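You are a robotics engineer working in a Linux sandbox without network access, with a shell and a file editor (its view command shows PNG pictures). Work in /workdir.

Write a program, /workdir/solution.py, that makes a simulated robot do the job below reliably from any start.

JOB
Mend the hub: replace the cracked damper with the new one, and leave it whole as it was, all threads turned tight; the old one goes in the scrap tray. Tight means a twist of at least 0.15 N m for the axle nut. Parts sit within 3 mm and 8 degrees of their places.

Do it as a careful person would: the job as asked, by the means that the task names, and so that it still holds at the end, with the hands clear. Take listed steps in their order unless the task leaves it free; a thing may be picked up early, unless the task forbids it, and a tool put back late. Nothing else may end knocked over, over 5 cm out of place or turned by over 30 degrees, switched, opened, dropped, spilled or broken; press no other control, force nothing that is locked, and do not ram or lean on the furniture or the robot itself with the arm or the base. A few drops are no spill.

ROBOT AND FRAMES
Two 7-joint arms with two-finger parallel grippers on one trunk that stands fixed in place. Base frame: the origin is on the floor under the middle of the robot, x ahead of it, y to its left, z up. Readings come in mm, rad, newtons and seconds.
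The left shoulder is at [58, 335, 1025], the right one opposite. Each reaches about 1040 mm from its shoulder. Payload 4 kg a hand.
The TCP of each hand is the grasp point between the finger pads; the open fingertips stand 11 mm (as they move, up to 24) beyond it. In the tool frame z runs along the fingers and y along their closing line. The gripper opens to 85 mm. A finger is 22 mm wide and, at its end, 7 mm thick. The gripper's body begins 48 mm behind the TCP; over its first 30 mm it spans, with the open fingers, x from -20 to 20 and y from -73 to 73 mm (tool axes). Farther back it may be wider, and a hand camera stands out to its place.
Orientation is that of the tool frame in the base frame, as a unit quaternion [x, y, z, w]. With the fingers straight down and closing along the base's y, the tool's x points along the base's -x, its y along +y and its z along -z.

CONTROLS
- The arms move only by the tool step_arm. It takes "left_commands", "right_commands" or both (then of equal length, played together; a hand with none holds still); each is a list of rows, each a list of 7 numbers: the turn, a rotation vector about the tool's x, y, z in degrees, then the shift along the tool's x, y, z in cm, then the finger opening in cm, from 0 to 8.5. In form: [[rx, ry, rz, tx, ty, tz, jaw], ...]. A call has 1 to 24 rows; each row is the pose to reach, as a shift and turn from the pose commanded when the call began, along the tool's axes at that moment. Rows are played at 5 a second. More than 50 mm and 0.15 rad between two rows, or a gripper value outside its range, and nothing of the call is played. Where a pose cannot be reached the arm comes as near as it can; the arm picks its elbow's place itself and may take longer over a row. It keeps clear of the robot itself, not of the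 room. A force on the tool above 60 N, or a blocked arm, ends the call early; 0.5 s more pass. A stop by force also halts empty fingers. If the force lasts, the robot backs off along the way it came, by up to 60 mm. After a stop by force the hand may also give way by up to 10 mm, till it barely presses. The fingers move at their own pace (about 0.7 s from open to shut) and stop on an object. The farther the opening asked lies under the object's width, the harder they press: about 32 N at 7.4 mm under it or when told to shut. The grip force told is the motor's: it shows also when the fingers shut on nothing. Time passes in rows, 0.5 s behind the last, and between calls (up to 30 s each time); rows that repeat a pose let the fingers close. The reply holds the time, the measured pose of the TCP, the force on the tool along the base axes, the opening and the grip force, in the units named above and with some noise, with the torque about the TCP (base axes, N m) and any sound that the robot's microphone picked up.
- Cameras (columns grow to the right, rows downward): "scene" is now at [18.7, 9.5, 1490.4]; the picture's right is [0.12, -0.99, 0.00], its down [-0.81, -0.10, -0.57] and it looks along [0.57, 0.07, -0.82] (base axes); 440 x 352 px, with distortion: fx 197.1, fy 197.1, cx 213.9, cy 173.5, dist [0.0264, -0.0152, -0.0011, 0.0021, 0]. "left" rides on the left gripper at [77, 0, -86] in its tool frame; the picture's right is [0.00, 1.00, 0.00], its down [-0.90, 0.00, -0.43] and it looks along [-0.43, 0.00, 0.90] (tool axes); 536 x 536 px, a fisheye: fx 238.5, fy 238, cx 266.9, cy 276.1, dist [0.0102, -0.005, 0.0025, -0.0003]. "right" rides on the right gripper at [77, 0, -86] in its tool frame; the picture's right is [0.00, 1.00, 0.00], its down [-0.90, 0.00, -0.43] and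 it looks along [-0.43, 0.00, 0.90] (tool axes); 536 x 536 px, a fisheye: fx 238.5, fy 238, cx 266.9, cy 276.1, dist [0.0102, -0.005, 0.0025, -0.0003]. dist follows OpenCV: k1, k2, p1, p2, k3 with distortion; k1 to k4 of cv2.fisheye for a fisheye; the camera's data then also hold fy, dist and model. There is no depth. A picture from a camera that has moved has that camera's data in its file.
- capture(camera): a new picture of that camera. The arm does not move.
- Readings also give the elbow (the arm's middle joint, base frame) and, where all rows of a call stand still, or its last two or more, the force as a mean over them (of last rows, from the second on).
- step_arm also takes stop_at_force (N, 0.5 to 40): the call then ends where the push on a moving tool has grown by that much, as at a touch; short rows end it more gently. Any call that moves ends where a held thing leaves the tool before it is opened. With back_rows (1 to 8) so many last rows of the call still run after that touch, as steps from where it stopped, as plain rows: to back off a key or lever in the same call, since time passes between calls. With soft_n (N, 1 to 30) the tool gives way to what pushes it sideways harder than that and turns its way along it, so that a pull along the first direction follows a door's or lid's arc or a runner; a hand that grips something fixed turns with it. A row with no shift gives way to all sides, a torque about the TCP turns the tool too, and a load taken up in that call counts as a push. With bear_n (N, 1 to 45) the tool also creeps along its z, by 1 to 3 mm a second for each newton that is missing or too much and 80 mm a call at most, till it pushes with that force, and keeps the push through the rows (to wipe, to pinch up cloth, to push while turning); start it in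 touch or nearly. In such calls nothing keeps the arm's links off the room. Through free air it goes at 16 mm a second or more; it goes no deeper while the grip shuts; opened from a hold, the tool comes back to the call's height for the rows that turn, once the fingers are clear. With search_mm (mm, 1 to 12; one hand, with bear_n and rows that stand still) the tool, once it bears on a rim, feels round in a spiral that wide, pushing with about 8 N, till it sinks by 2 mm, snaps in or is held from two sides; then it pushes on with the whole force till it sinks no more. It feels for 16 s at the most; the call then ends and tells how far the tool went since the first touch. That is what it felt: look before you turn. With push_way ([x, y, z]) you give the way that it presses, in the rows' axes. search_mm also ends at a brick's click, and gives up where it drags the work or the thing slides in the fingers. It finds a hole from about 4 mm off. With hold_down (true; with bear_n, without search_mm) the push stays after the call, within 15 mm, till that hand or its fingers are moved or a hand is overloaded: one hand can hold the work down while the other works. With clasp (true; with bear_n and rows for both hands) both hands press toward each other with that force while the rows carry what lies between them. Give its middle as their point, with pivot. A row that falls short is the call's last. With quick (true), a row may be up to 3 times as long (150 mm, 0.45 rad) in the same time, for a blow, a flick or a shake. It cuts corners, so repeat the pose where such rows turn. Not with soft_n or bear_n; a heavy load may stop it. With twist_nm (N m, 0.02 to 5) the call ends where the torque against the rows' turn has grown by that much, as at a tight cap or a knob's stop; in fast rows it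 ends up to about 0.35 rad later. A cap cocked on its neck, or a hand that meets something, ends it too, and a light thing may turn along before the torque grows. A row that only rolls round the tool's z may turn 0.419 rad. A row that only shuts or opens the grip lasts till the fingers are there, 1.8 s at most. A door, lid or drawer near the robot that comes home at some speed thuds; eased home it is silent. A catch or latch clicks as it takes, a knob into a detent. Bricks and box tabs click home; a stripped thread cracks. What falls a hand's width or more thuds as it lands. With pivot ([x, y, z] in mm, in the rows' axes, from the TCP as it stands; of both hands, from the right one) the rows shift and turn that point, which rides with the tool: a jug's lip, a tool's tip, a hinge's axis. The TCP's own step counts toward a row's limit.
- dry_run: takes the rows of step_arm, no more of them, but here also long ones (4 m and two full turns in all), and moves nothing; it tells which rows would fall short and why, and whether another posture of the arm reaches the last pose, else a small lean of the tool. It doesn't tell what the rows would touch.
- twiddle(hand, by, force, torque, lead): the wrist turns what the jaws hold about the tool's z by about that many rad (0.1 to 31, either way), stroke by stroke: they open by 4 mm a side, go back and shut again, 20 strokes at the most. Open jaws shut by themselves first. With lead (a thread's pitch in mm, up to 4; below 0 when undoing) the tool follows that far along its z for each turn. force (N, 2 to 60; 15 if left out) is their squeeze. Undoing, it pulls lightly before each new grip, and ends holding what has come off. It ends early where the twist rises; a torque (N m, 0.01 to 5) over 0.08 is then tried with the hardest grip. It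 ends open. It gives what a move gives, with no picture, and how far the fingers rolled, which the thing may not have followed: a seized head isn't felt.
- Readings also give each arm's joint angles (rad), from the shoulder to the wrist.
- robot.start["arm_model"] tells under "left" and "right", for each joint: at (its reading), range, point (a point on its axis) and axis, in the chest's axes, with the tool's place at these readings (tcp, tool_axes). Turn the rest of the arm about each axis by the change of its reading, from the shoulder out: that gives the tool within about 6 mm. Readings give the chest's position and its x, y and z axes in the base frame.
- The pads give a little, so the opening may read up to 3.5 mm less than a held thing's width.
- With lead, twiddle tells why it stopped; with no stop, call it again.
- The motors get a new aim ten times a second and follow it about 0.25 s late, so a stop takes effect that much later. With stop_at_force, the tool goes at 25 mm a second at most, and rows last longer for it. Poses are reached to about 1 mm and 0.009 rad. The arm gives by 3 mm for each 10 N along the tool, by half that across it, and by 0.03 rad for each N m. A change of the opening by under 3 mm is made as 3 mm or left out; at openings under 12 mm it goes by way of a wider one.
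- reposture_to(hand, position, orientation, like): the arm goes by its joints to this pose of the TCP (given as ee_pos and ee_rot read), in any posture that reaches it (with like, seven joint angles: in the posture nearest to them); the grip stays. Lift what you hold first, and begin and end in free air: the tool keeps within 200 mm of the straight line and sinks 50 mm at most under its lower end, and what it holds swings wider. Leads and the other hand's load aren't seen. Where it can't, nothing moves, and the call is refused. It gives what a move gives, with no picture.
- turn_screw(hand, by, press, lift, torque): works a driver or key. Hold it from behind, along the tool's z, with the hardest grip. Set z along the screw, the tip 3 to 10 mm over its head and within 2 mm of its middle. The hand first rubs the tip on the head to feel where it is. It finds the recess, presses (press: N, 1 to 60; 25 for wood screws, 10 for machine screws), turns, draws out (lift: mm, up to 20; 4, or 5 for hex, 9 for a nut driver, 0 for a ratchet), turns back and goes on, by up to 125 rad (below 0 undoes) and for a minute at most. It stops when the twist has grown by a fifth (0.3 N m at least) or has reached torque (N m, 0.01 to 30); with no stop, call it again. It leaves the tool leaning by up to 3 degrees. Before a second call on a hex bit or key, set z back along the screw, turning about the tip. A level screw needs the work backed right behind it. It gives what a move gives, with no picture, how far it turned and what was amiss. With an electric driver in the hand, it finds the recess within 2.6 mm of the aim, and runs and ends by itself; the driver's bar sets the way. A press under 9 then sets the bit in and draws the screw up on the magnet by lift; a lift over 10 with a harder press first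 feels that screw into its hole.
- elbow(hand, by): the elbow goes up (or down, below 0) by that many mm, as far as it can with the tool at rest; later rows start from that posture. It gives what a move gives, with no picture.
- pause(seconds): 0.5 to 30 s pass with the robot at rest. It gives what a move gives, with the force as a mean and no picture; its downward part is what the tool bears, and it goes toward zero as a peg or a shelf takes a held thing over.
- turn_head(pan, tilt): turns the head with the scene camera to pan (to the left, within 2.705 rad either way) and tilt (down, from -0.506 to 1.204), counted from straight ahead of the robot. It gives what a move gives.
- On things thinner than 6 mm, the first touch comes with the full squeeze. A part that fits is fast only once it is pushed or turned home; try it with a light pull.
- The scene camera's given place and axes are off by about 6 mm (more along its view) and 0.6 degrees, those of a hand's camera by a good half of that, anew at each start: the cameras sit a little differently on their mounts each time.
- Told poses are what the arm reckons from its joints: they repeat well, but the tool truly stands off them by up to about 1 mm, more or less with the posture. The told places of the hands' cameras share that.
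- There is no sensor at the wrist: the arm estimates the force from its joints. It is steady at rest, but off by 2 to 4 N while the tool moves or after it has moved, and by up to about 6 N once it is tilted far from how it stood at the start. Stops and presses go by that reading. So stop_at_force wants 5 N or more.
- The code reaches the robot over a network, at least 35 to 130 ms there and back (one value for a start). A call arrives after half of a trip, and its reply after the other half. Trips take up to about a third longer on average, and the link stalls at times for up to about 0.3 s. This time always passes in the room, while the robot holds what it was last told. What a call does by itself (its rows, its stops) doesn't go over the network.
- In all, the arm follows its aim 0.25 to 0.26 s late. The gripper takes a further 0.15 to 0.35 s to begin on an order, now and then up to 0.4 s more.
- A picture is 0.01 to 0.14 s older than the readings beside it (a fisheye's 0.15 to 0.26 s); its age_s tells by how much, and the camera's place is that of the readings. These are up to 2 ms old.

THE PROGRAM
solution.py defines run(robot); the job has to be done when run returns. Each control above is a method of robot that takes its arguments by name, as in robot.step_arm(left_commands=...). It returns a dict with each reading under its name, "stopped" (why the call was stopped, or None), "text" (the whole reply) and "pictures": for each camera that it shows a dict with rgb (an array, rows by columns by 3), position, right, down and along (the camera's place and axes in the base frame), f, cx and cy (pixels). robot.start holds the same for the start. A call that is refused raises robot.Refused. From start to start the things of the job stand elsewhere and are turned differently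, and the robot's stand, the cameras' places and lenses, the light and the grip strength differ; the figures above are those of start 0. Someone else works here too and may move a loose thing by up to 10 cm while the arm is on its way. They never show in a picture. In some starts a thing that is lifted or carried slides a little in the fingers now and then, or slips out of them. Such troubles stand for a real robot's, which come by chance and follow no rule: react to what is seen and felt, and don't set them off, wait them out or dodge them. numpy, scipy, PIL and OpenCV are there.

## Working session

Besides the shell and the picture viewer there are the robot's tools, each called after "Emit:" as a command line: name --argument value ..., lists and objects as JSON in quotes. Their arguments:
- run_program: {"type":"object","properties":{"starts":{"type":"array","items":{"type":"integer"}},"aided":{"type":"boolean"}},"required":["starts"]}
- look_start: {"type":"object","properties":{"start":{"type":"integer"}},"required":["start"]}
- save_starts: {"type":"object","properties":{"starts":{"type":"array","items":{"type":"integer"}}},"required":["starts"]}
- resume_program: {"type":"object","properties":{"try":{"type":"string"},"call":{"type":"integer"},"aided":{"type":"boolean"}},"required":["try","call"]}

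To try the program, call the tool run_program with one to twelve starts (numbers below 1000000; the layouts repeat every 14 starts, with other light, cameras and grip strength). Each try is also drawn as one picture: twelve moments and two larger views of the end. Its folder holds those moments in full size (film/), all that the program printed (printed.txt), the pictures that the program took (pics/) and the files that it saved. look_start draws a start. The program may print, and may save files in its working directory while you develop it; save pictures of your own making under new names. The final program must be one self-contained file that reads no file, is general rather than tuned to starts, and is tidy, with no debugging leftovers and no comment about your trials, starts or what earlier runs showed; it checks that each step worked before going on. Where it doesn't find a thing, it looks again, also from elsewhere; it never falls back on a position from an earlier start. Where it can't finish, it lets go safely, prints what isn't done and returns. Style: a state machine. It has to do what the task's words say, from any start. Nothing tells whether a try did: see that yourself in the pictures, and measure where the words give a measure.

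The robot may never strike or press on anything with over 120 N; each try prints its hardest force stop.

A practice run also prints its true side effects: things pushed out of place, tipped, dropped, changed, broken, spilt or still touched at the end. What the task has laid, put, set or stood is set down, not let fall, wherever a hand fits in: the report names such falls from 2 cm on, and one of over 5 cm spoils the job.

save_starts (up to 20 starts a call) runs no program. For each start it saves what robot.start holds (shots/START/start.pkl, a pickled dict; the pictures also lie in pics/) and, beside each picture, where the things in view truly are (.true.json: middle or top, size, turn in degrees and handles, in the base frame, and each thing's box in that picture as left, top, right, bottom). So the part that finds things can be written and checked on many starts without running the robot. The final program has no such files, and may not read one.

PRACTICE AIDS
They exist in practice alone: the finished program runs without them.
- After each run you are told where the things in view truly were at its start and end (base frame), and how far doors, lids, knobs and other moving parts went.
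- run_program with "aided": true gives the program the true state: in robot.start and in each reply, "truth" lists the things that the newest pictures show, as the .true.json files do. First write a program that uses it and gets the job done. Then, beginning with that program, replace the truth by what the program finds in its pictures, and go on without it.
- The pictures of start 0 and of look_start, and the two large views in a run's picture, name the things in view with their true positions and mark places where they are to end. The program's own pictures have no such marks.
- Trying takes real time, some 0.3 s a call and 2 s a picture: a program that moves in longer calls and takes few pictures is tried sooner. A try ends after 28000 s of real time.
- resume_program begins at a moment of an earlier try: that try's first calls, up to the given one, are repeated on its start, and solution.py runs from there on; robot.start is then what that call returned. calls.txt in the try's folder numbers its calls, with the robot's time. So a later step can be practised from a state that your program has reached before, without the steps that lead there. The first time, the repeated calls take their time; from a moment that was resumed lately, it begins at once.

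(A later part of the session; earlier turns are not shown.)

```bash
cd /workdir; cat dev/mk.sh; wc -l dev/p*.py; cat dev/p1_model.py dev/p2_vision.py
```

```text
cd /workdir; cat dev/p1_model.py dev/p2_vision.py dev/p3_arm.py dev/p4_bench.py dev/p5_job.py > dev/sol.py
if [ "$1" = final ]; then cp dev/sol.py solution.py; else (cat dev/sol.py; sed "s/@DROPS@/${1:-0}/" dev/wrap.py) > solution.py; fi
python3 -c "import ast;ast.parse(open('solution.py').read())"
  212 dev/p1_model.py
  192 dev/p2_vision.py
  219 dev/p3_arm.py
  311 dev/p4_bench.py
  636 dev/p5_job.py
 1570 total
"""Mend the hub: strip it, swap the cracked damper, rebuild it and tighten the nut.

Lengths are in mm and angles in degrees, in the base frame. The "yaw" of a hand is the
level direction in which its camera looks while the fingers point down; its "lean" tips
the wrist toward that direction, about the jaws' closing line.
"""
from dataclasses import dataclass, replace

import cv2
import numpy as np
from scipy.optimize import least_squares
from scipy.spatial.transform import Rotation

UP = np.array([0.0, 0.0, 1.0])

# Build of the hub and the things round it; heights count from the bench top.
BENCH_GUESS = 740.0     # a usual bench height, to aim the first look; it is then measured
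AXLE_RADIUS, AXLE_TOP = 6.0, 134.0
HUB_RADIUS, HUB_FACE, FOOT_HALF, FOOT_TOP = 62.0, 51.0, 57.0, 12.0
POCKET_RING = 33.0      # the dampers, and the carrier's pins and bolts, stand on this circle
PLATE_TOP = 72.5        # upper face of the sprocket
BOLT_RADIUS, BOLT_TOP = 6.5, 77.5
HOLE_RING, HOLE_RADIUS = 54.3, 6.75
HOLE_ANGLES = 22.5 + 45.0 * np.arange(8)
THREAD_PITCH, THREAD_TURNS = 1.25, 6.1
NUT_TORQUE = 0.4        # N m; the job asks for 0.15 at least
TRAY_HALF, TRAY_RIM, TRAY_FLOOR = np.array([54.0, 41.5]), 26.0, 4.0
LEAFLET_LEAN = 0.45     # it leans away by this much for each mm of height

WIDE_OPEN = 85.0
FINGER_HALF = 11.0      # half a finger's width
FINGER_REACH = 24.0     # the shut fingertips stand this far beyond the TCP
LEAST_LEAN, MOST_LEAN = -40.0, 70.0
CARRY_HEIGHT = 48.0     # a part is carried this high at least: just over all that is loose
CARRY_GAP = 12.0        # and this far clear of the rest
LOOK_HEIGHT = 50.0      # a close look is taken from this far above the grip
RIM_BIAS = 0.8          # in such a look, rounded rims make a part seem this much nearer
# How far toward the fingers a hand camera's view is free, as the slope of a ray from its axis.
BETWEEN_FINGERS, PAST_FINGERS, PAST_CARRIER = 0.35, 0.05, -0.47
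FAINT_FIT, CLEAR_FIT, HOLES_FIT = 0.19, 0.26, 0.45     # least scores: a guess, a find, the sprocket
MAX_STATES, MAX_TROUBLES, MAX_ROUNDS = 130, 9, 8

# Least and most brightness, redness and yellowness of a colour, as logarithms against the mat.
DARK = ((-3.0, -0.12, -0.15), (-0.35, 0.2, 0.17))
STEEL = ((-0.8, -0.1, -0.1), (1.2, 0.14, 0.18))
RED = ((-3.0, 0.42, -0.2), (1.0, 3.0, 0.35))
BROWN = ((-1.6, 0.17, 0.15), (-0.05, 0.6, 0.8))
GOLD = ((-0.6, 0.03, 0.22), (1.0, 0.28, 0.65))
YELLOW = ((-1.0, 0.1, 0.4), (1.0, 0.6, 3.0))


@dataclass(frozen=True)
class Part:
    name: str
    colour: tuple
    body: tuple     # stacked cylinders (radius, bottom, top), from the part's foot
    rings: tuple    # radii of the circles that show on its ends
    skin: tuple     # circles (radius, height) inside it, which show its colour
    waist: float    # the height on it that is best for the jaws
    seat: float     # height of its foot when it is fitted
    hang: float     # how far its foot hangs under the TCP in the working grip
    width: float    # what the jaws read in that grip
    opening: float  # the jaws' opening to come down round it
    rests: tuple    # the tilts at which it can lie on a flat top

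    @property
    def radius(self):
        return max(r for r, _, _ in self.body)

    @property
    def height(self):
        return self.body[-1][2]

    @property
    def reversible(self):
        return len(self.body) == 1

    def depth(self, tilt):
        """How far its lowest point lies under its waist at this tilt."""
        rims = [(0.0, 0.0)] + [(r, z) for r, *ends in self.body for z in ends]
        return max(r * np.sin(np.radians(tilt)) + (self.waist - z) * np.cos(np.radians(tilt)) for r, z in rims)


NUT = Part("axle nut", DARK, body=((13, 0, 2), (10.2, 2, 13)), rings=(6,), skin=((10, 1), (8, 9)),
           waist=7.5, seat=119.0, hang=27.5, width=18.8, opening=38.0, rests=(0, 106, 180))
SPACER = Part("axle spacer", STEEL, body=((11.5, 0, 18.6),), rings=(6.5,), skin=((9, 1), (9, 17.6)),
              waist=9.3, seat=100.4, hang=25.5, width=22.9, opening=40.0, rests=(0, 90))
SHIELD = Part("dust shield", RED, body=((20, 0, 6.5), (17, 9.3, 9.5)), rings=(6.5,), skin=((17, 3), (11, 7)),
              waist=3.5, seat=90.0, hang=23.2, width=39.6, opening=56.0, rests=(0, 90, 180))
CARRIER = Part("sprocket carrier", GOLD, body=((71, 18, 24.5), (23, 24.5, 42)), rings=(6.5,),
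               skin=((43, 24), (64, 24)), waist=33.0, seat=48.0, hang=47.3, width=46.1, opening=60.0, rests=(0,))
OLD = Part("cracked damper", BROWN, body=((14, 0, 24),), rings=(6.5, 8.3), skin=((11, 5), (11, 19)),
           waist=12.0, seat=38.0, hang=37.6, width=24.9, opening=42.0, rests=(0, 90))
NEW = replace(OLD, name="new damper", colour=DARK)
STACK = (CARRIER, SHIELD, SPACER, NUT)
CARRIER_PLATE = PLATE_TOP - CARRIER.seat


class Trouble(Exception):
    """A step did not work; the job looks at where things are and goes on."""


# ---------------------------------------------------------------- geometry

def wrap(angle, period=360.0):
    return (angle + period / 2) % period - period / 2


def heading(angle):
    a = np.radians(angle)
    return np.stack([np.cos(a), np.sin(a), np.zeros_like(a)], -1)


def bearing(vector):
    return float(np.degrees(np.arctan2(vector[1], vector[0])))


def at_height(point, z):
    return np.array([point[0], point[1], z], float)


def level_distance(a, b):
    return np.linalg.norm((np.asarray(a) - b)[..., :2], axis=-1)


def frame(yaw, tilt=0.0):
    """Axes (as columns) of a frame turned by yaw, with its z tilted toward that heading."""
    return Rotation.from_euler("ZY", [yaw, tilt], degrees=True).as_matrix()


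def grid(xs, ys, zs=(0.0,)):
    return np.stack(np.meshgrid(xs, ys, zs, indexing="ij"), -1).reshape(-1, 3).astype(float)


def box_distance(points, centre, yaw, half):
    """Level distance from points to a rectangle, below zero inside it."""
    over = np.abs((points - centre) @ frame(yaw))[..., :2] - half
    return np.linalg.norm(np.maximum(over, 0), axis=-1) + np.minimum(over.max(-1), 0)


def circle(centre, radius, count=24):
    """Points on a level circle, and its tangents there."""
    angles = np.arange(count) * 360.0 / count
    return centre + radius * heading(angles), heading(angles + 90.0)


def hidden(points, eye, body, foot=np.zeros(3)):
    """Which points a stack of upright cylinders hides from the eye."""
    points = points - foot
    ray = eye - foot - points
    rise = np.where(np.abs(ray[..., 2]) < 1e-6, 1e-6, ray[..., 2])
    nearest = -(points[..., :2] * ray[..., :2]).sum(-1) / ((ray[..., :2] ** 2).sum(-1) + 1e-9)
    result = np.zeros(points.shape[:-1], bool)
    for radius, bottom, top in body:
        ends = np.clip([(z - points[..., 2]) / rise for z in (bottom + 0.05, top - 0.05)], 0, 1)
        low, high = ends.min(0), ends.max(0)
        closest = points + np.clip(nearest, low, high)[..., None] * ray
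        result |= (high > low) & (np.linalg.norm(closest[..., :2], axis=-1) < radius - 0.3)
    return result


@dataclass(frozen=True, eq=False)
class Pose:
    """How a part lies: the point of its axis at its waist, and that axis's tilt toward a heading."""
    part: Part
    centre: np.ndarray
    toward: float = 0.0
    tilt: float = 0.0
    score: float = 0.0      # how well the pictures show it so

    @classmethod
    def standing(cls, part, foot):
        return cls(part, foot + part.waist * UP)

    @property
    def axes(self):
        return frame(self.toward, self.tilt)

    @property
    def foot(self):
        return self.centre - self.part.waist * self.axes[:, 2]

    @property
    def bottom(self):
        return self.centre[2] - self.part.depth(self.tilt)

    def nudged(self, turn):
        """The pose after a small turn (a rotation vector in its own axes) about its centre."""
        axis = self.axes @ Rotation.from_rotvec(turn, degrees=True).apply(UP)
        return replace(self, toward=bearing(axis), tilt=float(np.degrees(np.arccos(np.clip(axis[2], -1, 1)))))

    def skin(self):
        return self.foot + np.vstack([circle(z * UP, r, 10)[0] for r, z in self.part.skin]) @ self.axes.T

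    def outline(self, eye):
        """The part's edges that the eye can see: points and tangents."""
        part, foot, axes = self.part, self.foot, self.axes
        local = (eye - foot) @ axes
        away = np.hypot(local[0], local[1])
        edges = [circle(z * UP, r, 16) for r in part.rings for z in (part.body[0][1], part.height)]
        for radius, bottom, top in part.body:
            edges += [circle(top * UP, radius), circle(bottom * UP, radius)]
            heights = np.arange(bottom + 2.0, top, 3.0)[:, None] * UP
            if away > radius:
                swing = np.degrees(np.arccos(radius / away))
                edges += [(heights + radius * heading(bearing(local) + side), np.tile(UP, (len(heights), 1)))
                          for side in (-swing, swing)]
        points, tangents = (np.vstack(e) for e in zip(*edges))
        seen = ~hidden(points, local, part.body)
        return foot + points[seen] @ axes.T, tangents[seen] @ axes.T


# ---------------------------------------------------------------- pictures

class View:
    """A picture with its camera's model. `mount` corrects the camera's told place and axes."""

    def __init__(self, picture, mount=np.zeros(6), clear=PAST_FINGERS):
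        self.picture = picture
        self.clear = clear
        self.told = np.column_stack([picture["right"], picture["down"], picture["along"]])
        self.remount(mount)
        rgb = picture["rgb"].astype(np.float32)
        red, green, blue = np.moveaxis(np.log(rgb + 8), -1, 0)
        self.tints = np.dstack([green, red - green, green - blue])
        soft = cv2.GaussianBlur(rgb, (0, 0), 0.7)
        self.slope_x = cv2.Sobel(soft, -1, 1, 0, scale=1 / 8)
        self.slope_y = cv2.Sobel(soft, -1, 0, 1, scale=1 / 8)
        self.slope = np.sqrt((self.slope_x ** 2 + self.slope_y ** 2).mean(-1))
        self.texture = cv2.GaussianBlur(self.slope / (self.slope + 12.0), (0, 0), 2.0)

    def remount(self, mount):
        self.eye = np.asarray(self.picture["position"]) + self.told @ mount[:3]
        self.axes = self.told @ Rotation.from_rotvec(mount[3:]).as_matrix()

    def project(self, points):
        c, d = self.picture, self.picture["dist"]
        x, y, z = np.moveaxis((points - self.eye) @ self.axes, -1, 0)
        if c["model"] == "fisheye":
            r = np.hypot(x, y) + 1e-9
            theta = np.arctan2(r, z)
            q = theta * theta
            k = theta * (1 + q * (d[0] + q * (d[1] + q * (d[2] + q * d[3])))) / r
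            x, y = k * x, k * y
        else:
            x, y = x / np.maximum(z, 1), y / np.maximum(z, 1)
            q = np.minimum(x * x + y * y, 2.5)
            k = 1 + q * (d[0] + q * (d[1] + q * d[4]))
            x, y = (x * k + 2 * d[2] * x * y + d[3] * (q + 2 * x * x),
                    y * k + d[2] * (q + 2 * y * y) + 2 * d[3] * x * y)
        return np.stack([c["cx"] + c["f"] * x, c["cy"] + c["fy"] * y], -1)

    def sample(self, image, points):
        pixels = self.project(points).astype(np.float32)
        if pixels.ndim == 2:
            return cv2.remap(image, pixels[None], None, cv2.INTER_LINEAR)[0]
        return cv2.remap(image, pixels, None, cv2.INTER_LINEAR)

    def colours(self, points):
        """Brightness, redness and yellowness at these points, as logarithms."""
        return self.sample(self.tints, points)

    def has_colour(self, limits, points):
        colours = self.colours(points)
        return ((colours > limits[0]) & (colours < limits[1])).all(-1)

    def sharpness(self, points):
        return self.sample(self.slope, points)

    def covers(self, points):
        """Which points lie in a hand camera's field, clear of the hand and its load."""
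        local = (points - self.eye) @ self.axes
        ahead = local[..., 2]
        return (ahead > 0.5 * np.linalg.norm(local, axis=-1)) & (local[..., 1] < self.clear * ahead)

    def edge_strength(self, points, tangents, shifts):
        """For each shift and each point of an outline, how well an edge follows it there (0 to 1)."""
        along = self.project(points + 0.2 * tangents) - self.project(points)
        along = (along / (np.linalg.norm(along, axis=1, keepdims=True) + 1e-9)).astype(np.float32)
        pixels = self.project(shifts[:, None] + points).astype(np.float32)
        across = (cv2.remap(self.slope_x, pixels, None, cv2.INTER_LINEAR) * along[:, 1:]
                  - cv2.remap(self.slope_y, pixels, None, cv2.INTER_LINEAR) * along[:, :1])
        strength = np.sqrt((across * across).mean(-1))
        return strength / (strength + 12.0)

    def edge_score(self, points, tangents, shifts):
        return self.edge_strength(points, tangents, shifts).mean(1)

    def shape_score(self, points, tangents, shifts):
        """A stricter score: lines that fall together count once, and gaps in the outline weigh heavily."""
        pixels = self.project(points)
        weights = 1 / np.exp(-((pixels[:, None] - pixels) ** 2).sum(-1) / 8.0).sum(1)
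        return np.exp(np.log(self.edge_strength(points, tangents, shifts) + 0.03) @ (weights / weights.sum())) - 0.03


def best_shift(score, span, steps=(1.0, 0.2)):
    """The shift within +-span that scores best, and its score."""
    shift, span = np.zeros(3), np.array(span, float)
    for step in steps:
        counts = np.ceil(span / step)
        shifts = shift + grid(*(np.arange(-n, n + 1) * step for n in counts))
        scores = score(shifts)
        shift, span = shifts[scores.argmax()], np.minimum(span, step)
    return shift, float(scores.max())


def hub_candidates(views):
    """Places where the pictures show a golden disc with a red cap, the best first."""
    step = 5
    xs, ys = np.arange(100, 950, step), np.arange(-1000, 1000, step)
    plane = grid(xs, ys, [BENCH_GUESS + PLATE_TOP]).reshape(len(xs), len(ys), 3)
    reach = np.hypot(*np.meshgrid(*[np.arange(-20, 21) * step] * 2))

    def mean_over(image, inner, outer):
        mask = ((reach >= inner) & (reach < outer)).astype(np.float32)
        return cv2.filter2D(image.astype(np.float32), -1, mask / mask.sum())

    total = 0.0
    for view in views:
        _, red, yellow = np.moveaxis(view.colours(plane), -1, 0)
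        gold = np.clip((yellow - 0.15) / 0.15, 0, 1) * np.clip((0.8 - yellow) / 0.2, 0, 1) * (red < 0.35)
        _, red, yellow = np.moveaxis(view.colours(plane + 25 * UP), -1, 0)
        cap = mean_over(np.clip((red - yellow - 0.15) / 0.25, 0, 1), 0, 25)
        disc = mean_over(gold, 35, 68) - mean_over(gold, 80, 100)
        total = total + np.maximum(disc, 0) * (0.3 + np.minimum(4 * cap, 1))
    total = cv2.GaussianBlur(total, (0, 0), 1)
    found = []
    for _ in range(2):
        i, j = np.unravel_index(total.argmax(), total.shape)
        if total[i, j] > 0.6:
            found.append(plane[i, j])
        cv2.circle(total, (int(j), int(i)), 16, 0, -1)
    return found


def hole_centres(centre, yaw):
    return centre + HOLE_RING * heading(HOLE_ANGLES + yaw)


def fit_sprocket(view, centre, span, yaws, facing=None):
    """Middle of the sprocket's upper face, its yaw and the score, from its ring of holes.

    With `facing`, only the half of the holes on that side counts."""
    def attempt(middle, yaw, reach, steps):
        holes = hole_centres(middle, yaw)
        if facing is not None:
            holes = holes[np.argsort((holes - middle) @ heading(facing))[4:]]
        rims = [circle(hole, HOLE_RADIUS, 16) for hole in holes]
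        points, tangents = (np.vstack(e) for e in zip(*rims))
        shift, score = best_shift(lambda s: view.edge_score(points, tangents, s), reach, steps=steps)
        return score, yaw, middle + shift

    _, yaw, centre = max((attempt(centre, y, span, (2.0,)) for y in yaws), key=lambda a: a[0])
    for turns, reach, step in ((np.arange(-2, 2.1, 1), 2.0, 0.7), (np.arange(-0.6, 0.7, 0.3), 0.6, 0.2)):
        reach = reach * (np.array(span) > 0)
        score, yaw, centre = max((attempt(centre, yaw + t, reach, (step,)) for t in turns), key=lambda a: a[0])
    return centre, yaw, score


def bolt_yaw(view, centre, yaw):
    """The holes repeat each 45 degrees; choose the yaw that has the grey bolts on its diagonals."""
    def yellowness(y):
        heads = centre + 4 * UP + POCKET_RING * heading(y + 45.0 + 90.0 * np.arange(4))
        return np.sort([np.median(view.colours(circle(h, 2.5, 8)[0])[:, 2]) for h in heads])[:3].mean()
    return min((yaw, yaw + 45.0), key=yellowness)


def sight_holes(view, centre, yaw):
    """Pixels of those of the fitted carrier's holes that show clearly: (view, index, pixel)."""
    stack = ((23, 0, 28), (13, 28, 60))
    sightings = []
    for index, hole in enumerate(hole_centres(centre, yaw)):
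        points, tangents = circle(hole, HOLE_RADIUS, 32)
        if hidden(points, view.eye, stack, centre).mean() < 0.1:
            shift, score = best_shift(lambda s: view.edge_score(points, tangents, s), (2, 2, 0), steps=(0.5, 0.1))
            if score > 0.3:
                sightings.append((view, index, view.project(hole + shift)))
    return sightings


def calibrate(sightings, centre, yaw, height_doubt):
    """Solve for the camera's mount and the sprocket's pose together."""
    views = {view for view, _, _ in sightings}

    def misfit(x):
        for view in views:
            view.remount(x[:6])
        holes = hole_centres(x[6:9], x[9])
        errors = [(view.project(holes[i]) - pixel) / 0.4 for view, i, pixel in sightings]
        return np.concatenate(errors + [x[:3] / 6.0, x[3:6] / 0.006, [(x[8] - centre[2]) / height_doubt]])

    x = least_squares(misfit, np.r_[np.zeros(6), centre, yaw], loss="soft_l1", x_scale="jac").x
    return x[:6], x[6:9], x[9], 0.4 * float(np.median(np.abs(misfit(x))))


def rectangle(centre, yaw, half):
    """Points along the sides of a level rectangle, leaving out its round corners."""
    share = np.linspace(-0.8, 0.8, 12)
    ends = grid([-half[0], half[0]], share * half[1])
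    sides = grid(share * half[0], [-half[1], half[1]])
    tangents = np.repeat(heading(np.array([yaw + 90.0, yaw])), len(ends), axis=0)
    return centre + np.vstack([ends, sides]) @ frame(yaw).T, tangents
```

```bash
cd /workdir; cat dev/p3_arm.py; sed -n 1,160p dev/p4_bench.py
```

```text
# ---------------------------------------------------------------- one arm

def hand_axes(yaw, lean=0.0):
    return frame(yaw, lean) * [-1.0, 1.0, -1.0]


def fingertip_reach(opening):
    return FINGER_REACH - 13.0 * ((opening - 15.0) / 70.0) ** 2


def finger_points(opening, depth, *outs):
    ys = [side * (opening / 2 + out) for out in outs for side in (-1, 1)]
    return grid((-FINGER_HALF, 0, FINGER_HALF), ys, (depth,))


def fingertips(opening):
    return finger_points(opening, fingertip_reach(opening), 0, 3.5, 7)


def hand_shape(opening):
    """Points on the hand and wrist behind the fingertips, in the tool's axes."""
    fingers = [finger_points(opening, *level) for level in ((8, 0, 9), (-2, 0, 14), (-22, 10, 21, 32))]
    body = grid((-20, 0, 20), np.linspace(-73, 73, 13), (-46,))
    camera = grid(np.linspace(40, 100, 6), np.linspace(-25, 25, 5), (-70, -110))
    wrist = [circle(depth * UP, 40.0 if depth > -140 else 47.0, 16)[0] for depth in np.arange(-80, -361, -20)]
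    return np.vstack([*fingers, body, camera, *wrist])


class Arm:
    """Moves one hand to poses in the base frame, and keeps count of the pose commanded."""

    def __init__(self, robot, hand):
        self.robot, self.hand = robot, hand
        self.reading = robot.start
        self.mount = np.zeros(6)
        model = robot.start["arm_model"][hand]
        joints = np.array(model["point"])
        self.shoulder = np.array(robot.start["chest position"]) + joints[1]
        self.home = self.shoulder + 300.0 * heading(10.0 * np.sign(self.shoulder[1])) + 125.0 * UP
        self.length = np.linalg.norm(joints[3] - joints[1]) + np.linalg.norm(joints[5] - joints[3]) - 6.0
        self.tool_length = np.linalg.norm(model["tcp"] - joints[5])
        self.shoulder_sense = np.sign(np.dot(model["axis"][0], UP))
        self.wrist_sense = np.sign(np.dot(model["axis"][6], UP))
        self.jaw = self.width
        self.resync()

    def read(self, name):
        return np.array(self.reading[f"{self.hand}_{name}"], float)

    @property
    def position(self):
        return self.read("ee_pos")

    @property
    def axes(self):
        return Rotation.from_quat(self.read("ee_rot")).as_matrix()

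    @property
    def width(self):
        return float(self.read("gripper_width"))

    @property
    def gripping(self):
        return self.read("grip_force") > 5.0 and self.width > 2 * AXLE_RADIUS + 2.0

    @property
    def yaw(self):
        return bearing(self.aim_axes[:, 1]) - 90.0

    @property
    def lean(self):
        lean = np.degrees(np.arctan2(self.aim_axes[2, 0], -self.aim_axes[2, 2]))
        return 5.0 * round(lean / 5.0)

    def resync(self):
        """Take the measured pose for the commanded one."""
        self.aim, self.aim_axes, self.doubt = self.position, self.axes, 1.0

    def refine_aim(self):
        """In free air the readings scatter round the commanded pose; average them into it."""
        if np.linalg.norm(self.position - self.aim) > 4.0:
            self.resync()
            return
        gain = self.doubt / (self.doubt + 1)
        self.doubt = self.doubt * (1 - gain) + 0.01
        turn = Rotation.from_matrix(self.aim_axes.T @ self.axes).as_rotvec()
        self.aim = self.aim + gain * (self.position - self.aim)
        self.aim_axes = self.aim_axes @ Rotation.from_rotvec(gain * turn).as_matrix()

    def reach_centre(self, yaw=0.0, lean=0.0):
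        """With the hand held so, the TCP stays in a ball of the arm's length round this point."""
        return self.shoulder + self.tool_length * hand_axes(yaw, lean)[:, 2]

    def spare_reach(self, points, yaw=0.0, lean=0.0):
        return self.length - np.linalg.norm(points - self.reach_centre(yaw, lean), axis=-1)

    def within_reach(self, point, yaw=0.0, lean=0.0):
        """The point, drawn in at its height as far as the arm needs."""
        out = point - self.reach_centre(yaw, lean)
        radius = np.sqrt(max(self.length ** 2 - out[2] ** 2, 0.0))
        return point - at_height(out, 0.0) * max(0.0, 1 - radius / np.linalg.norm(out[:2]))

    def ceiling(self):
        """How high the hand gets if it goes straight up."""
        centre = self.reach_centre(self.yaw, self.lean)
        return centre[2] + np.sqrt(max(self.length ** 2 - level_distance(self.aim, centre) ** 2, 0.0))

    def wrist_angle(self, point, yaw):
        """About where the last joint would stand at that pose, if it turned there directly."""
        swing = wrap(bearing(point - self.shoulder) - bearing(self.aim - self.shoulder))
        return np.degrees(self.read("joint angles")[6]) + self.wrist_sense * (wrap(yaw - self.yaw) - swing)

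    def strain(self, point, yaw):
        """How far the last joint would stand from the middle of its range."""
        return abs(wrap(self.wrist_angle(point, yaw)))

    def yaw_for_wrist(self, point, angle=0.0):
        return self.yaw + self.wrist_sense * (angle - self.wrist_angle(point, self.yaw))

    def call(self, control, **arguments):
        try:
            self.reading = getattr(self.robot, control)(**arguments)
        except self.robot.Refused as refusal:
            raise Trouble(f"{control} was refused: {refusal}") from refusal
        return self.reading["stopped"] or ""

    def play(self, poses, **options):
        """Go through (point, axes) poses; True where a touch that was asked for ended it early."""
        for first in range(0, len(poses), 24):
            batch = poses[first:first + 24]
            rows = [[*Rotation.from_matrix(self.aim_axes.T @ axes).as_rotvec(degrees=True).tolist(),
                     *(self.aim_axes.T @ (point - self.aim) / 10).tolist(), min(self.jaw, WIDE_OPEN) / 10]
                    for point, axes in batch]
            stop = self.call("step_arm", **{f"{self.hand}_commands": rows}, **options)
            self.aim, self.aim_axes = batch[-1]
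            if "out of reach" in self.reading["text"]:
                stop = f"the {self.hand} arm fell short"
            felt = "as much as was asked" in stop or ("bear_n" in options and "left the tool" not in stop)
            if stop and not felt:
                self.resync()
                raise Trouble(stop)
            if stop:
                return True
        return False

    def line(self, point, yaw, lean, step):
        """The poses of a straight way from here; the wrist turns the way that its range allows."""
        turn, tip = wrap(yaw - self.yaw), lean - self.lean
        if abs(turn) > 1.0:
            wrist = self.wrist_angle(point, yaw)
            turn += self.wrist_sense * (wrap(wrist) - wrist)
        count = int(np.ceil(max(1.0, np.linalg.norm(point - self.aim) / step, np.hypot(turn / 7.0, tip / 4.0))))
        return [(self.aim + share * (point - self.aim), hand_axes(self.yaw + share * turn, self.lean + share * tip))
                for share in np.arange(count + 1) / count]

    def follow(self, poses):
        self.play(poses[1:] + poses[-1:])
        self.refine_aim()

    def move(self, point=None, yaw=None, lean=None, jaw=None, step=35.0):
        """A straight move through free air."""
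        poses = self.line(self.aim if point is None else point, self.yaw if yaw is None else yaw,
                          self.lean if lean is None else lean, step)
        self.jaw = self.jaw if jaw is None else jaw
        self.follow(poses)

    def take_posture(self, point):
        """Go to the point with the elbow up and the shoulder and wrist joints in mid-range."""
        out = bearing(point - self.shoulder)
        like = [self.shoulder_sense * np.radians(out), 0.1, 0.0, 1.5, 0.0, 1.55, 0.0]
        self.call("reposture_to", hand=self.hand, position=point.tolist(), like=like,
                  orientation=Rotation.from_matrix(hand_axes(out + 180.0)).as_quat().tolist())
        self.resync()

    def feel_down(self, z, step=1.5):
        """Sink toward height z until something bears the hand; the height it came to."""
        target, previous = at_height(self.aim, z), np.inf
        for _ in range(4):
            count = int(np.ceil(max(1.0, (self.aim[2] - z) / step)))
            poses = [(self.aim + share * (target - self.aim), self.aim_axes)
                     for share in np.arange(1, count + 1) / count]
            if not self.play(poses + poses[-1:], stop_at_force=6.0):
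                break
            height = self.position[2]
            self.aim, self.doubt = at_height(target, height), max(self.doubt, 0.2)
            if previous - height < 0.6:
                break
            previous = height
        return self.position[2]

    def feel_for_hole(self, width):
        """Press lightly and spiral until what is held sinks."""
        self.play([(self.aim, self.aim_axes)] * 2, bear_n=8.0, search_mm=width)
        self.resync()
        return self.position[2]

    def wiggle(self):
        """Press lightly and turn to and fro, so that pins find their holes."""
        turns = [self.aim_axes @ frame(angle) for angle in (1, 2, 3, 4, 2, 0, -1, -2, -3, -4, -2, 0, 0)]
        self.play([(self.aim, axes) for axes in turns], bear_n=5.0)
        self.resync()
        return self.position[2]

    def set_jaws(self, opening):
        self.jaw = opening
        self.play([(self.aim, self.aim_axes)])

    def twiddle(self, sense, torque):
        """One round of turning the nut: why it stopped, and the turns that the fingers made."""
        stop = self.call("twiddle", hand=self.hand, by=31.0 * sense, force=25.0, torque=torque,
                         lead=THREAD_PITCH * sense)
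        self.resync()
        self.jaw = 0.0 if self.gripping else self.width
        return stop, abs(float(self.reading.get("fingers rolled", 0.0))) / (2 * np.pi)

    def look(self, clear=PAST_FINGERS):
        return View(self.robot.capture(camera=self.hand)["pictures"][self.hand], self.mount, clear)


# ---------------------------------------------------------------- the bench

class Bench:
    """What is known of the bench: the hub's place, the mat, the tray and the parts."""

    def __init__(self, origin, yaw):
        self.origin = origin    # on the axle's line, at the height of the bench top
        self.yaw = yaw          # along the hub's foot; toward the leaflet once the mat is measured
        self.low, self.high = np.full(2, -100.0), np.full(2, 100.0)
        self.white = None       # the mat's colour
        self.tray = None        # (middle, yaw of its long side)
        self.fitted = {OLD, *STACK}
        self.loose = {}         # the pose of each part that lies about
        self.pocket = None      # the direction from the axle in which the cracked damper sat

    # -- the lie of the land

    def above(self, height):
        return self.origin + height * UP

    def local(self, points):
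        return (points - self.origin) @ frame(self.yaw)

    def seat(self, part):
        aside = POCKET_RING * heading(self.pocket) if part in (OLD, NEW) else 0.0
        return self.above(part.seat) + aside

    def pockets(self):
        """Where the hub's dampers stand, under the carrier's bolts; an empty pocket is left out."""
        start = self.yaw + 45.0 if self.pocket is None else self.pocket
        return self.origin + POCKET_RING * heading(start + 90.0 * np.arange(0 if self.fitted & {OLD, NEW} else 1, 4))

    def mat_points(self, step, margin=0.0):
        """A raster over the mat; the margin widens it on all sides but the leaflet's."""
        xs = np.arange(self.low[0] - margin, self.high[0] + min(margin, 10.0), step)
        ys = np.arange(self.low[1] - margin, self.high[1] + margin, step)
        return (self.origin + grid(xs, ys) @ frame(self.yaw).T).reshape(len(xs), len(ys), 3)

    def hub_body(self):
        """The hub with what is now on its axle, as stacked cylinders; the axle comes last."""
        stack = [(r, part.seat + bottom, part.seat + top)
                 for part in STACK if part in self.fitted for r, bottom, top in part.body]
        return [(HUB_RADIUS, 0.0, HUB_FACE), *stack, (AXLE_RADIUS, HUB_FACE, AXLE_TOP)]

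    def obstacles(self, points, skip=None):
        """For each thing on the bench: its level distance from the points, and its height."""
        for radius, _, top in self.hub_body():
            yield level_distance(points, self.origin) - radius, top
        yield box_distance(points, self.origin, self.yaw, FOOT_HALF), FOOT_TOP
        radius, top = (BOLT_RADIUS, BOLT_TOP) if CARRIER in self.fitted else (OLD.radius, OLD.seat + OLD.height)
        for middle in self.pockets():
            yield level_distance(points, middle) - radius, top
        if self.tray:
            outside = box_distance(points, *self.tray, TRAY_HALF)
            yield outside, TRAY_FLOOR
            yield np.abs(outside + 1.0) - 2.0, TRAY_RIM
        for part, pose in self.loose.items():
            if part != skip:
                for radius, _, top in part.body if pose.tilt == 0 else [(part.radius + 4, 0, 2 * part.radius)]:
                    yield level_distance(points, pose.centre) - radius, pose.bottom - self.origin[2] + top

    def clearance(self, points, skip=None, above=0.0):
        """Level distance from the points to the nearest thing that stands higher than `above`."""
        return np.min([distance for distance, top in self.obstacles(points, skip) if self.origin[2] + top > above], 0)

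    def support(self, points, skip=None):
        """The height of what a thing would come to rest on at these points."""
        tops = [np.where((distance < 0) & (top < AXLE_TOP), top, 0.0) for distance, top in self.obstacles(points, skip)]
        return self.origin[2] + np.max(tops, 0)

    def leaflet_distance(self, points):
        local = self.local(points)
        return self.high[0] - 5.0 + LEAFLET_LEAN * local[..., 2] - local[..., 0]

    def on_mat(self, points):
        local = self.local(points)[..., :2]
        return ((local > self.low - 15.0) & (local < self.high + 15.0)).all(-1)

    @property
    def scrapped(self):
        """Whether the cracked damper is known to lie in the tray."""
        pose = self.loose.get(OLD)
        return (pose is not None and self.tray is not None and box_distance(pose.centre, *self.tray, TRAY_HALF) < -8.0
                and pose.bottom < self.origin[2] + TRAY_FLOOR + 8.0)

    def hand_clearance(self, tcp, axes, part):
        """The least gap between the hand, as it shuts on a part here, and anything that stands above its tips."""
        tips = tcp + np.vstack([fingertips(gap) for gap in np.linspace(part.width, part.opening, 3)]) @ axes.T
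        rest = tcp + hand_shape(part.opening) @ axes.T
        points, lowest = np.vstack([tips, rest]), tips[:, 2].min()
        gaps = [np.maximum(distance, points[:, 2] - self.origin[2] - top).min()
                for distance, top in self.obstacles(points, part) if self.origin[2] + top > lowest + 1.5]
        low = points[points[:, 2] < self.origin[2] + 290.0]
        return float(min(rest[:, 2].min() - lowest + 5.0, self.leaflet_distance(low).min() + 10.0, *gaps))

    def carry_height(self, tcp, axes, part):
        """The least height of the TCP over this place at which the hand and its load clear everything."""
        load = [circle(part.hang * UP, radius, 32)[0] for radius in np.arange(part.radius, 0.0, -10.0)]
        points = at_height(tcp, self.origin[2]) + np.vstack([*load, hand_shape(part.width)]) @ axes.T
        tops = np.max([np.where(distance < CARRY_GAP, top + CARRY_GAP, CARRY_HEIGHT)
                       for distance, top in self.obstacles(points)], 0)
        over_things = (tops + self.origin[2] - points[:, 2]).max()
        past_leaflet = -self.leaflet_distance(points).min() / LEAFLET_LEAN
        return self.origin[2] + max(over_things, min(past_leaflet, AXLE_TOP + part.hang))

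    def neighbours(self, pose):
        """The loose parts that lie close to this one, the nearest first."""
        gaps = {part: level_distance(other.centre, pose.centre) - part.radius - pose.part.radius
                for part, other in self.loose.items() if part is not pose.part}
        return sorted((part for part in gaps if gaps[part] < 30.0), key=gaps.get)

    def free_spots(self, part, keep_clear=()):
        """Points of the mat on which a part can stand: with the gap round it, and the way to the edge."""
        points = self.mat_points(5.0).reshape(-1, 3)
        local = self.local(points)[:, :2]
        room = part.radius if part is CARRIER else part.opening / 2 + 10
        footing = 42.0 if part is CARRIER else part.radius + 8.0
        gap = np.minimum(self.clearance(points, skip=part), self.leaflet_distance(points + 15 * UP)) - room
        for middle, radius in keep_clear:
            gap = np.minimum(gap, level_distance(points, middle) - radius - part.radius)
        inset = np.minimum(local - self.low, self.high - local).min(1) - footing
        good = (gap >= 0) & (inset >= 0)
        return points[good], gap[good], inset[good]

    # -- seeing

    def shows(self, view, points):
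        return view.covers(points) & ~hidden(points, view.eye, self.hub_body(), self.origin)

    def measure_mat(self, views):
        """Find the mat's four edges and its colour, and the side where the printed leaflet stands."""
        distances, across = np.arange(76.0, 330.0, 2.0), np.arange(-72.0, 73.0, 4.0)
        edges, busy = [], []
        for side in range(4):
            strip = self.origin + grid(distances, across) @ frame(self.yaw + 90.0 * side).T
            strip = strip.reshape(len(distances), len(across), 3)
            rises, sharpness = [], []
            for view in views:
                _, red, yellow = np.moveaxis(view.colours(strip), -1, 0)
                blocked = (yellow > 0.6) | ~self.shows(view, strip)
                blocked = cv2.dilate(blocked.astype(np.uint8), np.ones((9, 5), np.uint8)) > 0
                rises.append(np.ma.array(np.roll(red + yellow, -2, 0) - np.roll(red + yellow, 2, 0), mask=blocked))
                sharpness.append(np.ma.array(view.sharpness(strip), mask=blocked))
            rises = np.ma.hstack(rises)
            rise = np.where(rises.count(1) >= 15, np.ma.median(rises, 1).filled(0), 0)[2:-2]
            if rise.max() < 0.09:
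                raise Trouble("an edge of the mat does not show")
            first = int(np.argmax(rise >= 0.09))
            index = first + int(rise[first:first + 4].argmax()) + 2
            edges.append(distances[index])
            beyond = np.ma.hstack(sharpness)[index + 15:index + 55].compressed()
            busy.append(np.minimum(beyond, 8.0).mean() if beyond.size else 0.0)
        back = int(np.argmax(busy))
        edges = np.roll(edges, -back)
        self.yaw += 90.0 * back
        self.high, self.low = edges[:2], -edges[2:]
        points = self.mat_points(8.0)
        self.white = np.median(np.vstack([view.colours(points)[self.shows(view, points)] for view in views]), 0)

    def find_tray(self, views):
```

```bash
cd /workdir; sed -n 161,320p dev/p4_bench.py
```

```text
        """Place the tray by its yellow, then by its rim; False where it does not show."""
        step = 3.0
        plane = self.mat_points(step, margin=130.0) + TRAY_RIM / 2 * UP
        votes = sum((view.colours(plane)[..., 2] > 0.62) & self.shows(view, plane) for view in views)
        mask = cv2.morphologyEx((votes > 0).astype(np.uint8), cv2.MORPH_OPEN, np.ones((3, 3), np.uint8))
        blobs = cv2.findContours(mask, cv2.RETR_EXTERNAL, cv2.CHAIN_APPROX_SIMPLE)[0]
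        if not blobs:
            return False
        blob = cv2.convexHull(max(blobs, key=cv2.contourArea))
        if cv2.contourArea(blob) * step ** 2 < 2 * TRAY_HALF.prod():
            return False
        corners = plane[blob[:, 0, 1], blob[:, 0, 0], :2].astype(np.float32)
        middle, _, slant = cv2.minAreaRect(corners)
        middle = at_height(middle, self.origin[2] + TRAY_RIM)

        def attempt(yaw):
            points, tangents = rectangle(middle, yaw, TRAY_HALF)
            sights = [(view, self.shows(view, points)) for view in views]
            total = max(sum(seen.sum() for _, seen in sights), len(points))
            shift, score = best_shift(
                lambda s: sum((v.edge_score(points[seen], tangents[seen], s) * seen.sum() / total
                               for v, seen in sights if seen.any()), np.zeros(len(s))), (16, 16, 0), steps=(1.5,))
            return score, yaw, middle + shift

        score, yaw, middle = max((attempt(slant + quarter + turn) for quarter in (0, 90)
                                  for turn in np.arange(-15, 16, 3)), key=lambda a: a[0])
        if score > 0.3:
            self.tray = (at_height(middle, self.origin[2]), yaw)
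        return score > 0.3

    def tray_floor_shows(self, view):
        """Whether the tray's yellow floor lies round the place where its middle should be."""
        ring = circle(self.tray[0] + TRAY_FLOOR * UP, 25.0)[0]
        return view.has_colour(YELLOW + self.white, ring).mean() > 0.7

    def refine(self, pose, views, span, steps=(1.0, 0.25)):
        """The pose, shifted within +-span to where the pictures show the part best."""
        skin, limits, sights = pose.skin(), pose.part.colour + self.white, []
        for view in views:
            points, tangents = pose.outline(view.eye)
            seen = self.shows(view, points)
            if seen.mean() > 0.55:
                sights.append((view, points[seen], tangents[seen]))

        def match(shifts):
            total = np.zeros(len(shifts))
            for view, points, tangents in sights:
                coloured = view.has_colour(limits, shifts[:, None] + skin).mean(1)
                total += view.shape_score(points, tangents, shifts) * np.minimum(0.2 + 1.6 * coloured, 1.0)
            return total / (len(sights) + 0.15)

        shift, score = best_shift(match, span, steps)
        return replace(pose, centre=pose.centre + shift, score=score) if sights else replace(pose, score=0.0)

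    def hints(self, part, views, points, count, least_views):
        """Of these points, the few round which the pictures show the part's colour and some edges."""
        skins = points[:, None] + Pose(part, np.zeros(3)).skin()
        total, witnesses = np.zeros(len(points)), np.zeros(len(points))
        for view in views:
            seen = self.shows(view, points)
            likeness = view.has_colour(part.colour + self.white, skins) * view.sample(view.texture, skins)
            total += seen * likeness.mean(1)
            witnesses += seen
        merit, found = total / (np.maximum(witnesses, least_views) + 0.15), []
        while len(found) < count and merit.max() > 0.04:
            found.append(points[merit.argmax()])
            merit[np.linalg.norm(points - found[-1], axis=1) < 16.0] = 0.0
        return found

    def pose_near(self, part, views, centre, span):
        """The likeliest pose of a part near this point: resting flat, or propped against something."""
        def all_round(point, tilt, step):
            last = 1 if tilt % 180 == 0 else 180 if part.reversible and tilt == 90 else 360
            return [Pose(part, point, toward, tilt) for toward in range(0, last, step)]

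        floor, poses = self.support(centre, skip=part), [Pose(part, centre)]
        for tilt in part.rests:
            tries = [self.refine(pose, views, (span, span, 0), (2.0,))
                     for pose in all_round(at_height(centre, floor + part.depth(tilt)), tilt, 20)]
            poses.append(self.polish(max(tries, key=lambda p: p.score), views, free=False))
        if self.clearance(centre, skip=part) < part.radius + span:
            tries = [self.refine(pose, views, (span, span, span), (span / 2,))
                     for tilt in range(0, max(part.rests[-1], 30) + 1, 30) for pose in all_round(centre, tilt, 45)]
            for pose in sorted(tries, key=lambda p: -p.score)[:3]:
                pose = self.polish(pose, views, free=True)
                level = 0.0 if pose.tilt < 9.0 else 180.0 if pose.tilt > 171.0 else pose.tilt
                poses.append(replace(pose, score=0.9 * pose.score, tilt=level))
        pose = max((replace(p, score=p.score * self.plausibility(p)) for p in poses), key=lambda p: p.score)
        return self.right_way_up(pose, views) if part is SHIELD else pose

    @staticmethod
    def right_way_up(pose, views):
        """A shield has the same outline both ways up; a bevel round its upper face tells that it is upright."""
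        axis = pose.axes[:, 2]
        if abs(axis[2]) < 0.7:
            return pose
        axes, middle = pose.axes * np.sign(axis[2]), pose.foot + SHIELD.height / 2 * axis

        def edge(radius):
            points, tangents = circle(SHIELD.height / 2 * UP, radius, 36)
            return sum(v.edge_score(middle + points @ axes.T, tangents @ axes.T, np.zeros((1, 3)))[0] for v in views)

        if (edge(15.5) > 2.5 * edge(12.0)) == (axis[2] > 0):
            return pose
        return replace(pose, centre=2 * middle - pose.centre, toward=pose.toward + 180.0, tilt=180.0 - pose.tilt)

    def polish(self, pose, views, free):
        """Improve a pose by ever smaller steps; unless `free`, its tilt and height stay."""
        for turn, shift in ((12.0, 1.5), (6.0, 1.0), (3.0, 0.5)):
            if free:
                tries = [pose.nudged(t) for t in grid((-turn, 0, turn), (-turn, 0, turn))]
            else:
                tries = [replace(pose, toward=pose.toward + t) for t in ((0, -turn, turn) if pose.tilt % 180 else (0,))]
            span = (shift, shift, shift if free else 0)
            pose = max((self.refine(p, views, span, (shift,)) for p in tries), key=lambda p: p.score)
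        return pose

    def guesses(self, part, views):
        """Poses in which the pictures may show a part, on the bench or on the hub; the likeliest first."""
        ground = self.mat_points(4.0, margin=120.0).reshape(-1, 3)
        ground = ground[level_distance(ground, self.origin) > HUB_RADIUS]
        ground[:, 2] = self.support(ground, skip=part) + part.waist
        across = np.arange(-80.0, 81.0, 4.0)
        air = self.origin + grid(across, across, np.arange(HUB_FACE, AXLE_TOP + 20.0, 6.0))
        over = air[:, 2] - self.support(air, skip=part)
        air = air[(over > 2.0) & ((over < part.waist + 25.0) | (level_distance(air, self.origin) < 9.0))]
        hints = (self.hints(part, views, ground[self.on_mat(ground)], 7, 1)
                 + self.hints(part, views, ground[~self.on_mat(ground)], 4, 2) + self.hints(part, views, air, 7, 2))
        found = []
        for pose in sorted((self.pose_near(part, views, hint, 6.0) for hint in hints), key=lambda p: -p.score):
            if pose.score > 0.8 * FAINT_FIT and all(np.linalg.norm(pose.centre - p.centre) > 15.0 for p in found):
                found.append(pose)
        return found

    def plausibility(self, pose):
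        """Zero if the part would float or be inside another thing; low where it seldom comes to rest."""
        points, bottom = pose.skin(), pose.bottom - self.origin[2]
        threaded = level_distance(pose.centre, self.origin) < 5.0 and abs(pose.axes[2, 2]) > 0.8
        highest = AXLE_TOP - 4.0 if threaded else SHIELD.seat + 2.0
        heights = points[:, 2] - self.origin[2]
        under_rim = (heights < HUB_FACE) & (level_distance(points, self.origin) > FOOT_HALF)
        inside = [(distance < -1.0) & (heights < top - 2.0) & ~(under_rim & (top >= HUB_FACE))
                  for distance, top in self.obstacles(points, skip=pose.part)]
        if not -2.0 - 0.1 * pose.part.radius < bottom < highest or np.any(inside, 0).mean() > 0.12:
            return 0.0
        others = [other.centre for other in self.loose.values() if other.part not in (pose.part, CARRIER)]
        others += [] if CARRIER in self.fitted else list(self.pockets())
        perched = pose.part.radius <= OLD.radius and any(level_distance(pose.centre, at) < 15.0 for at in others)
        return 0.6 if pose.part is not CARRIER and (perched or not self.on_mat(pose.centre)) else 1.0
```

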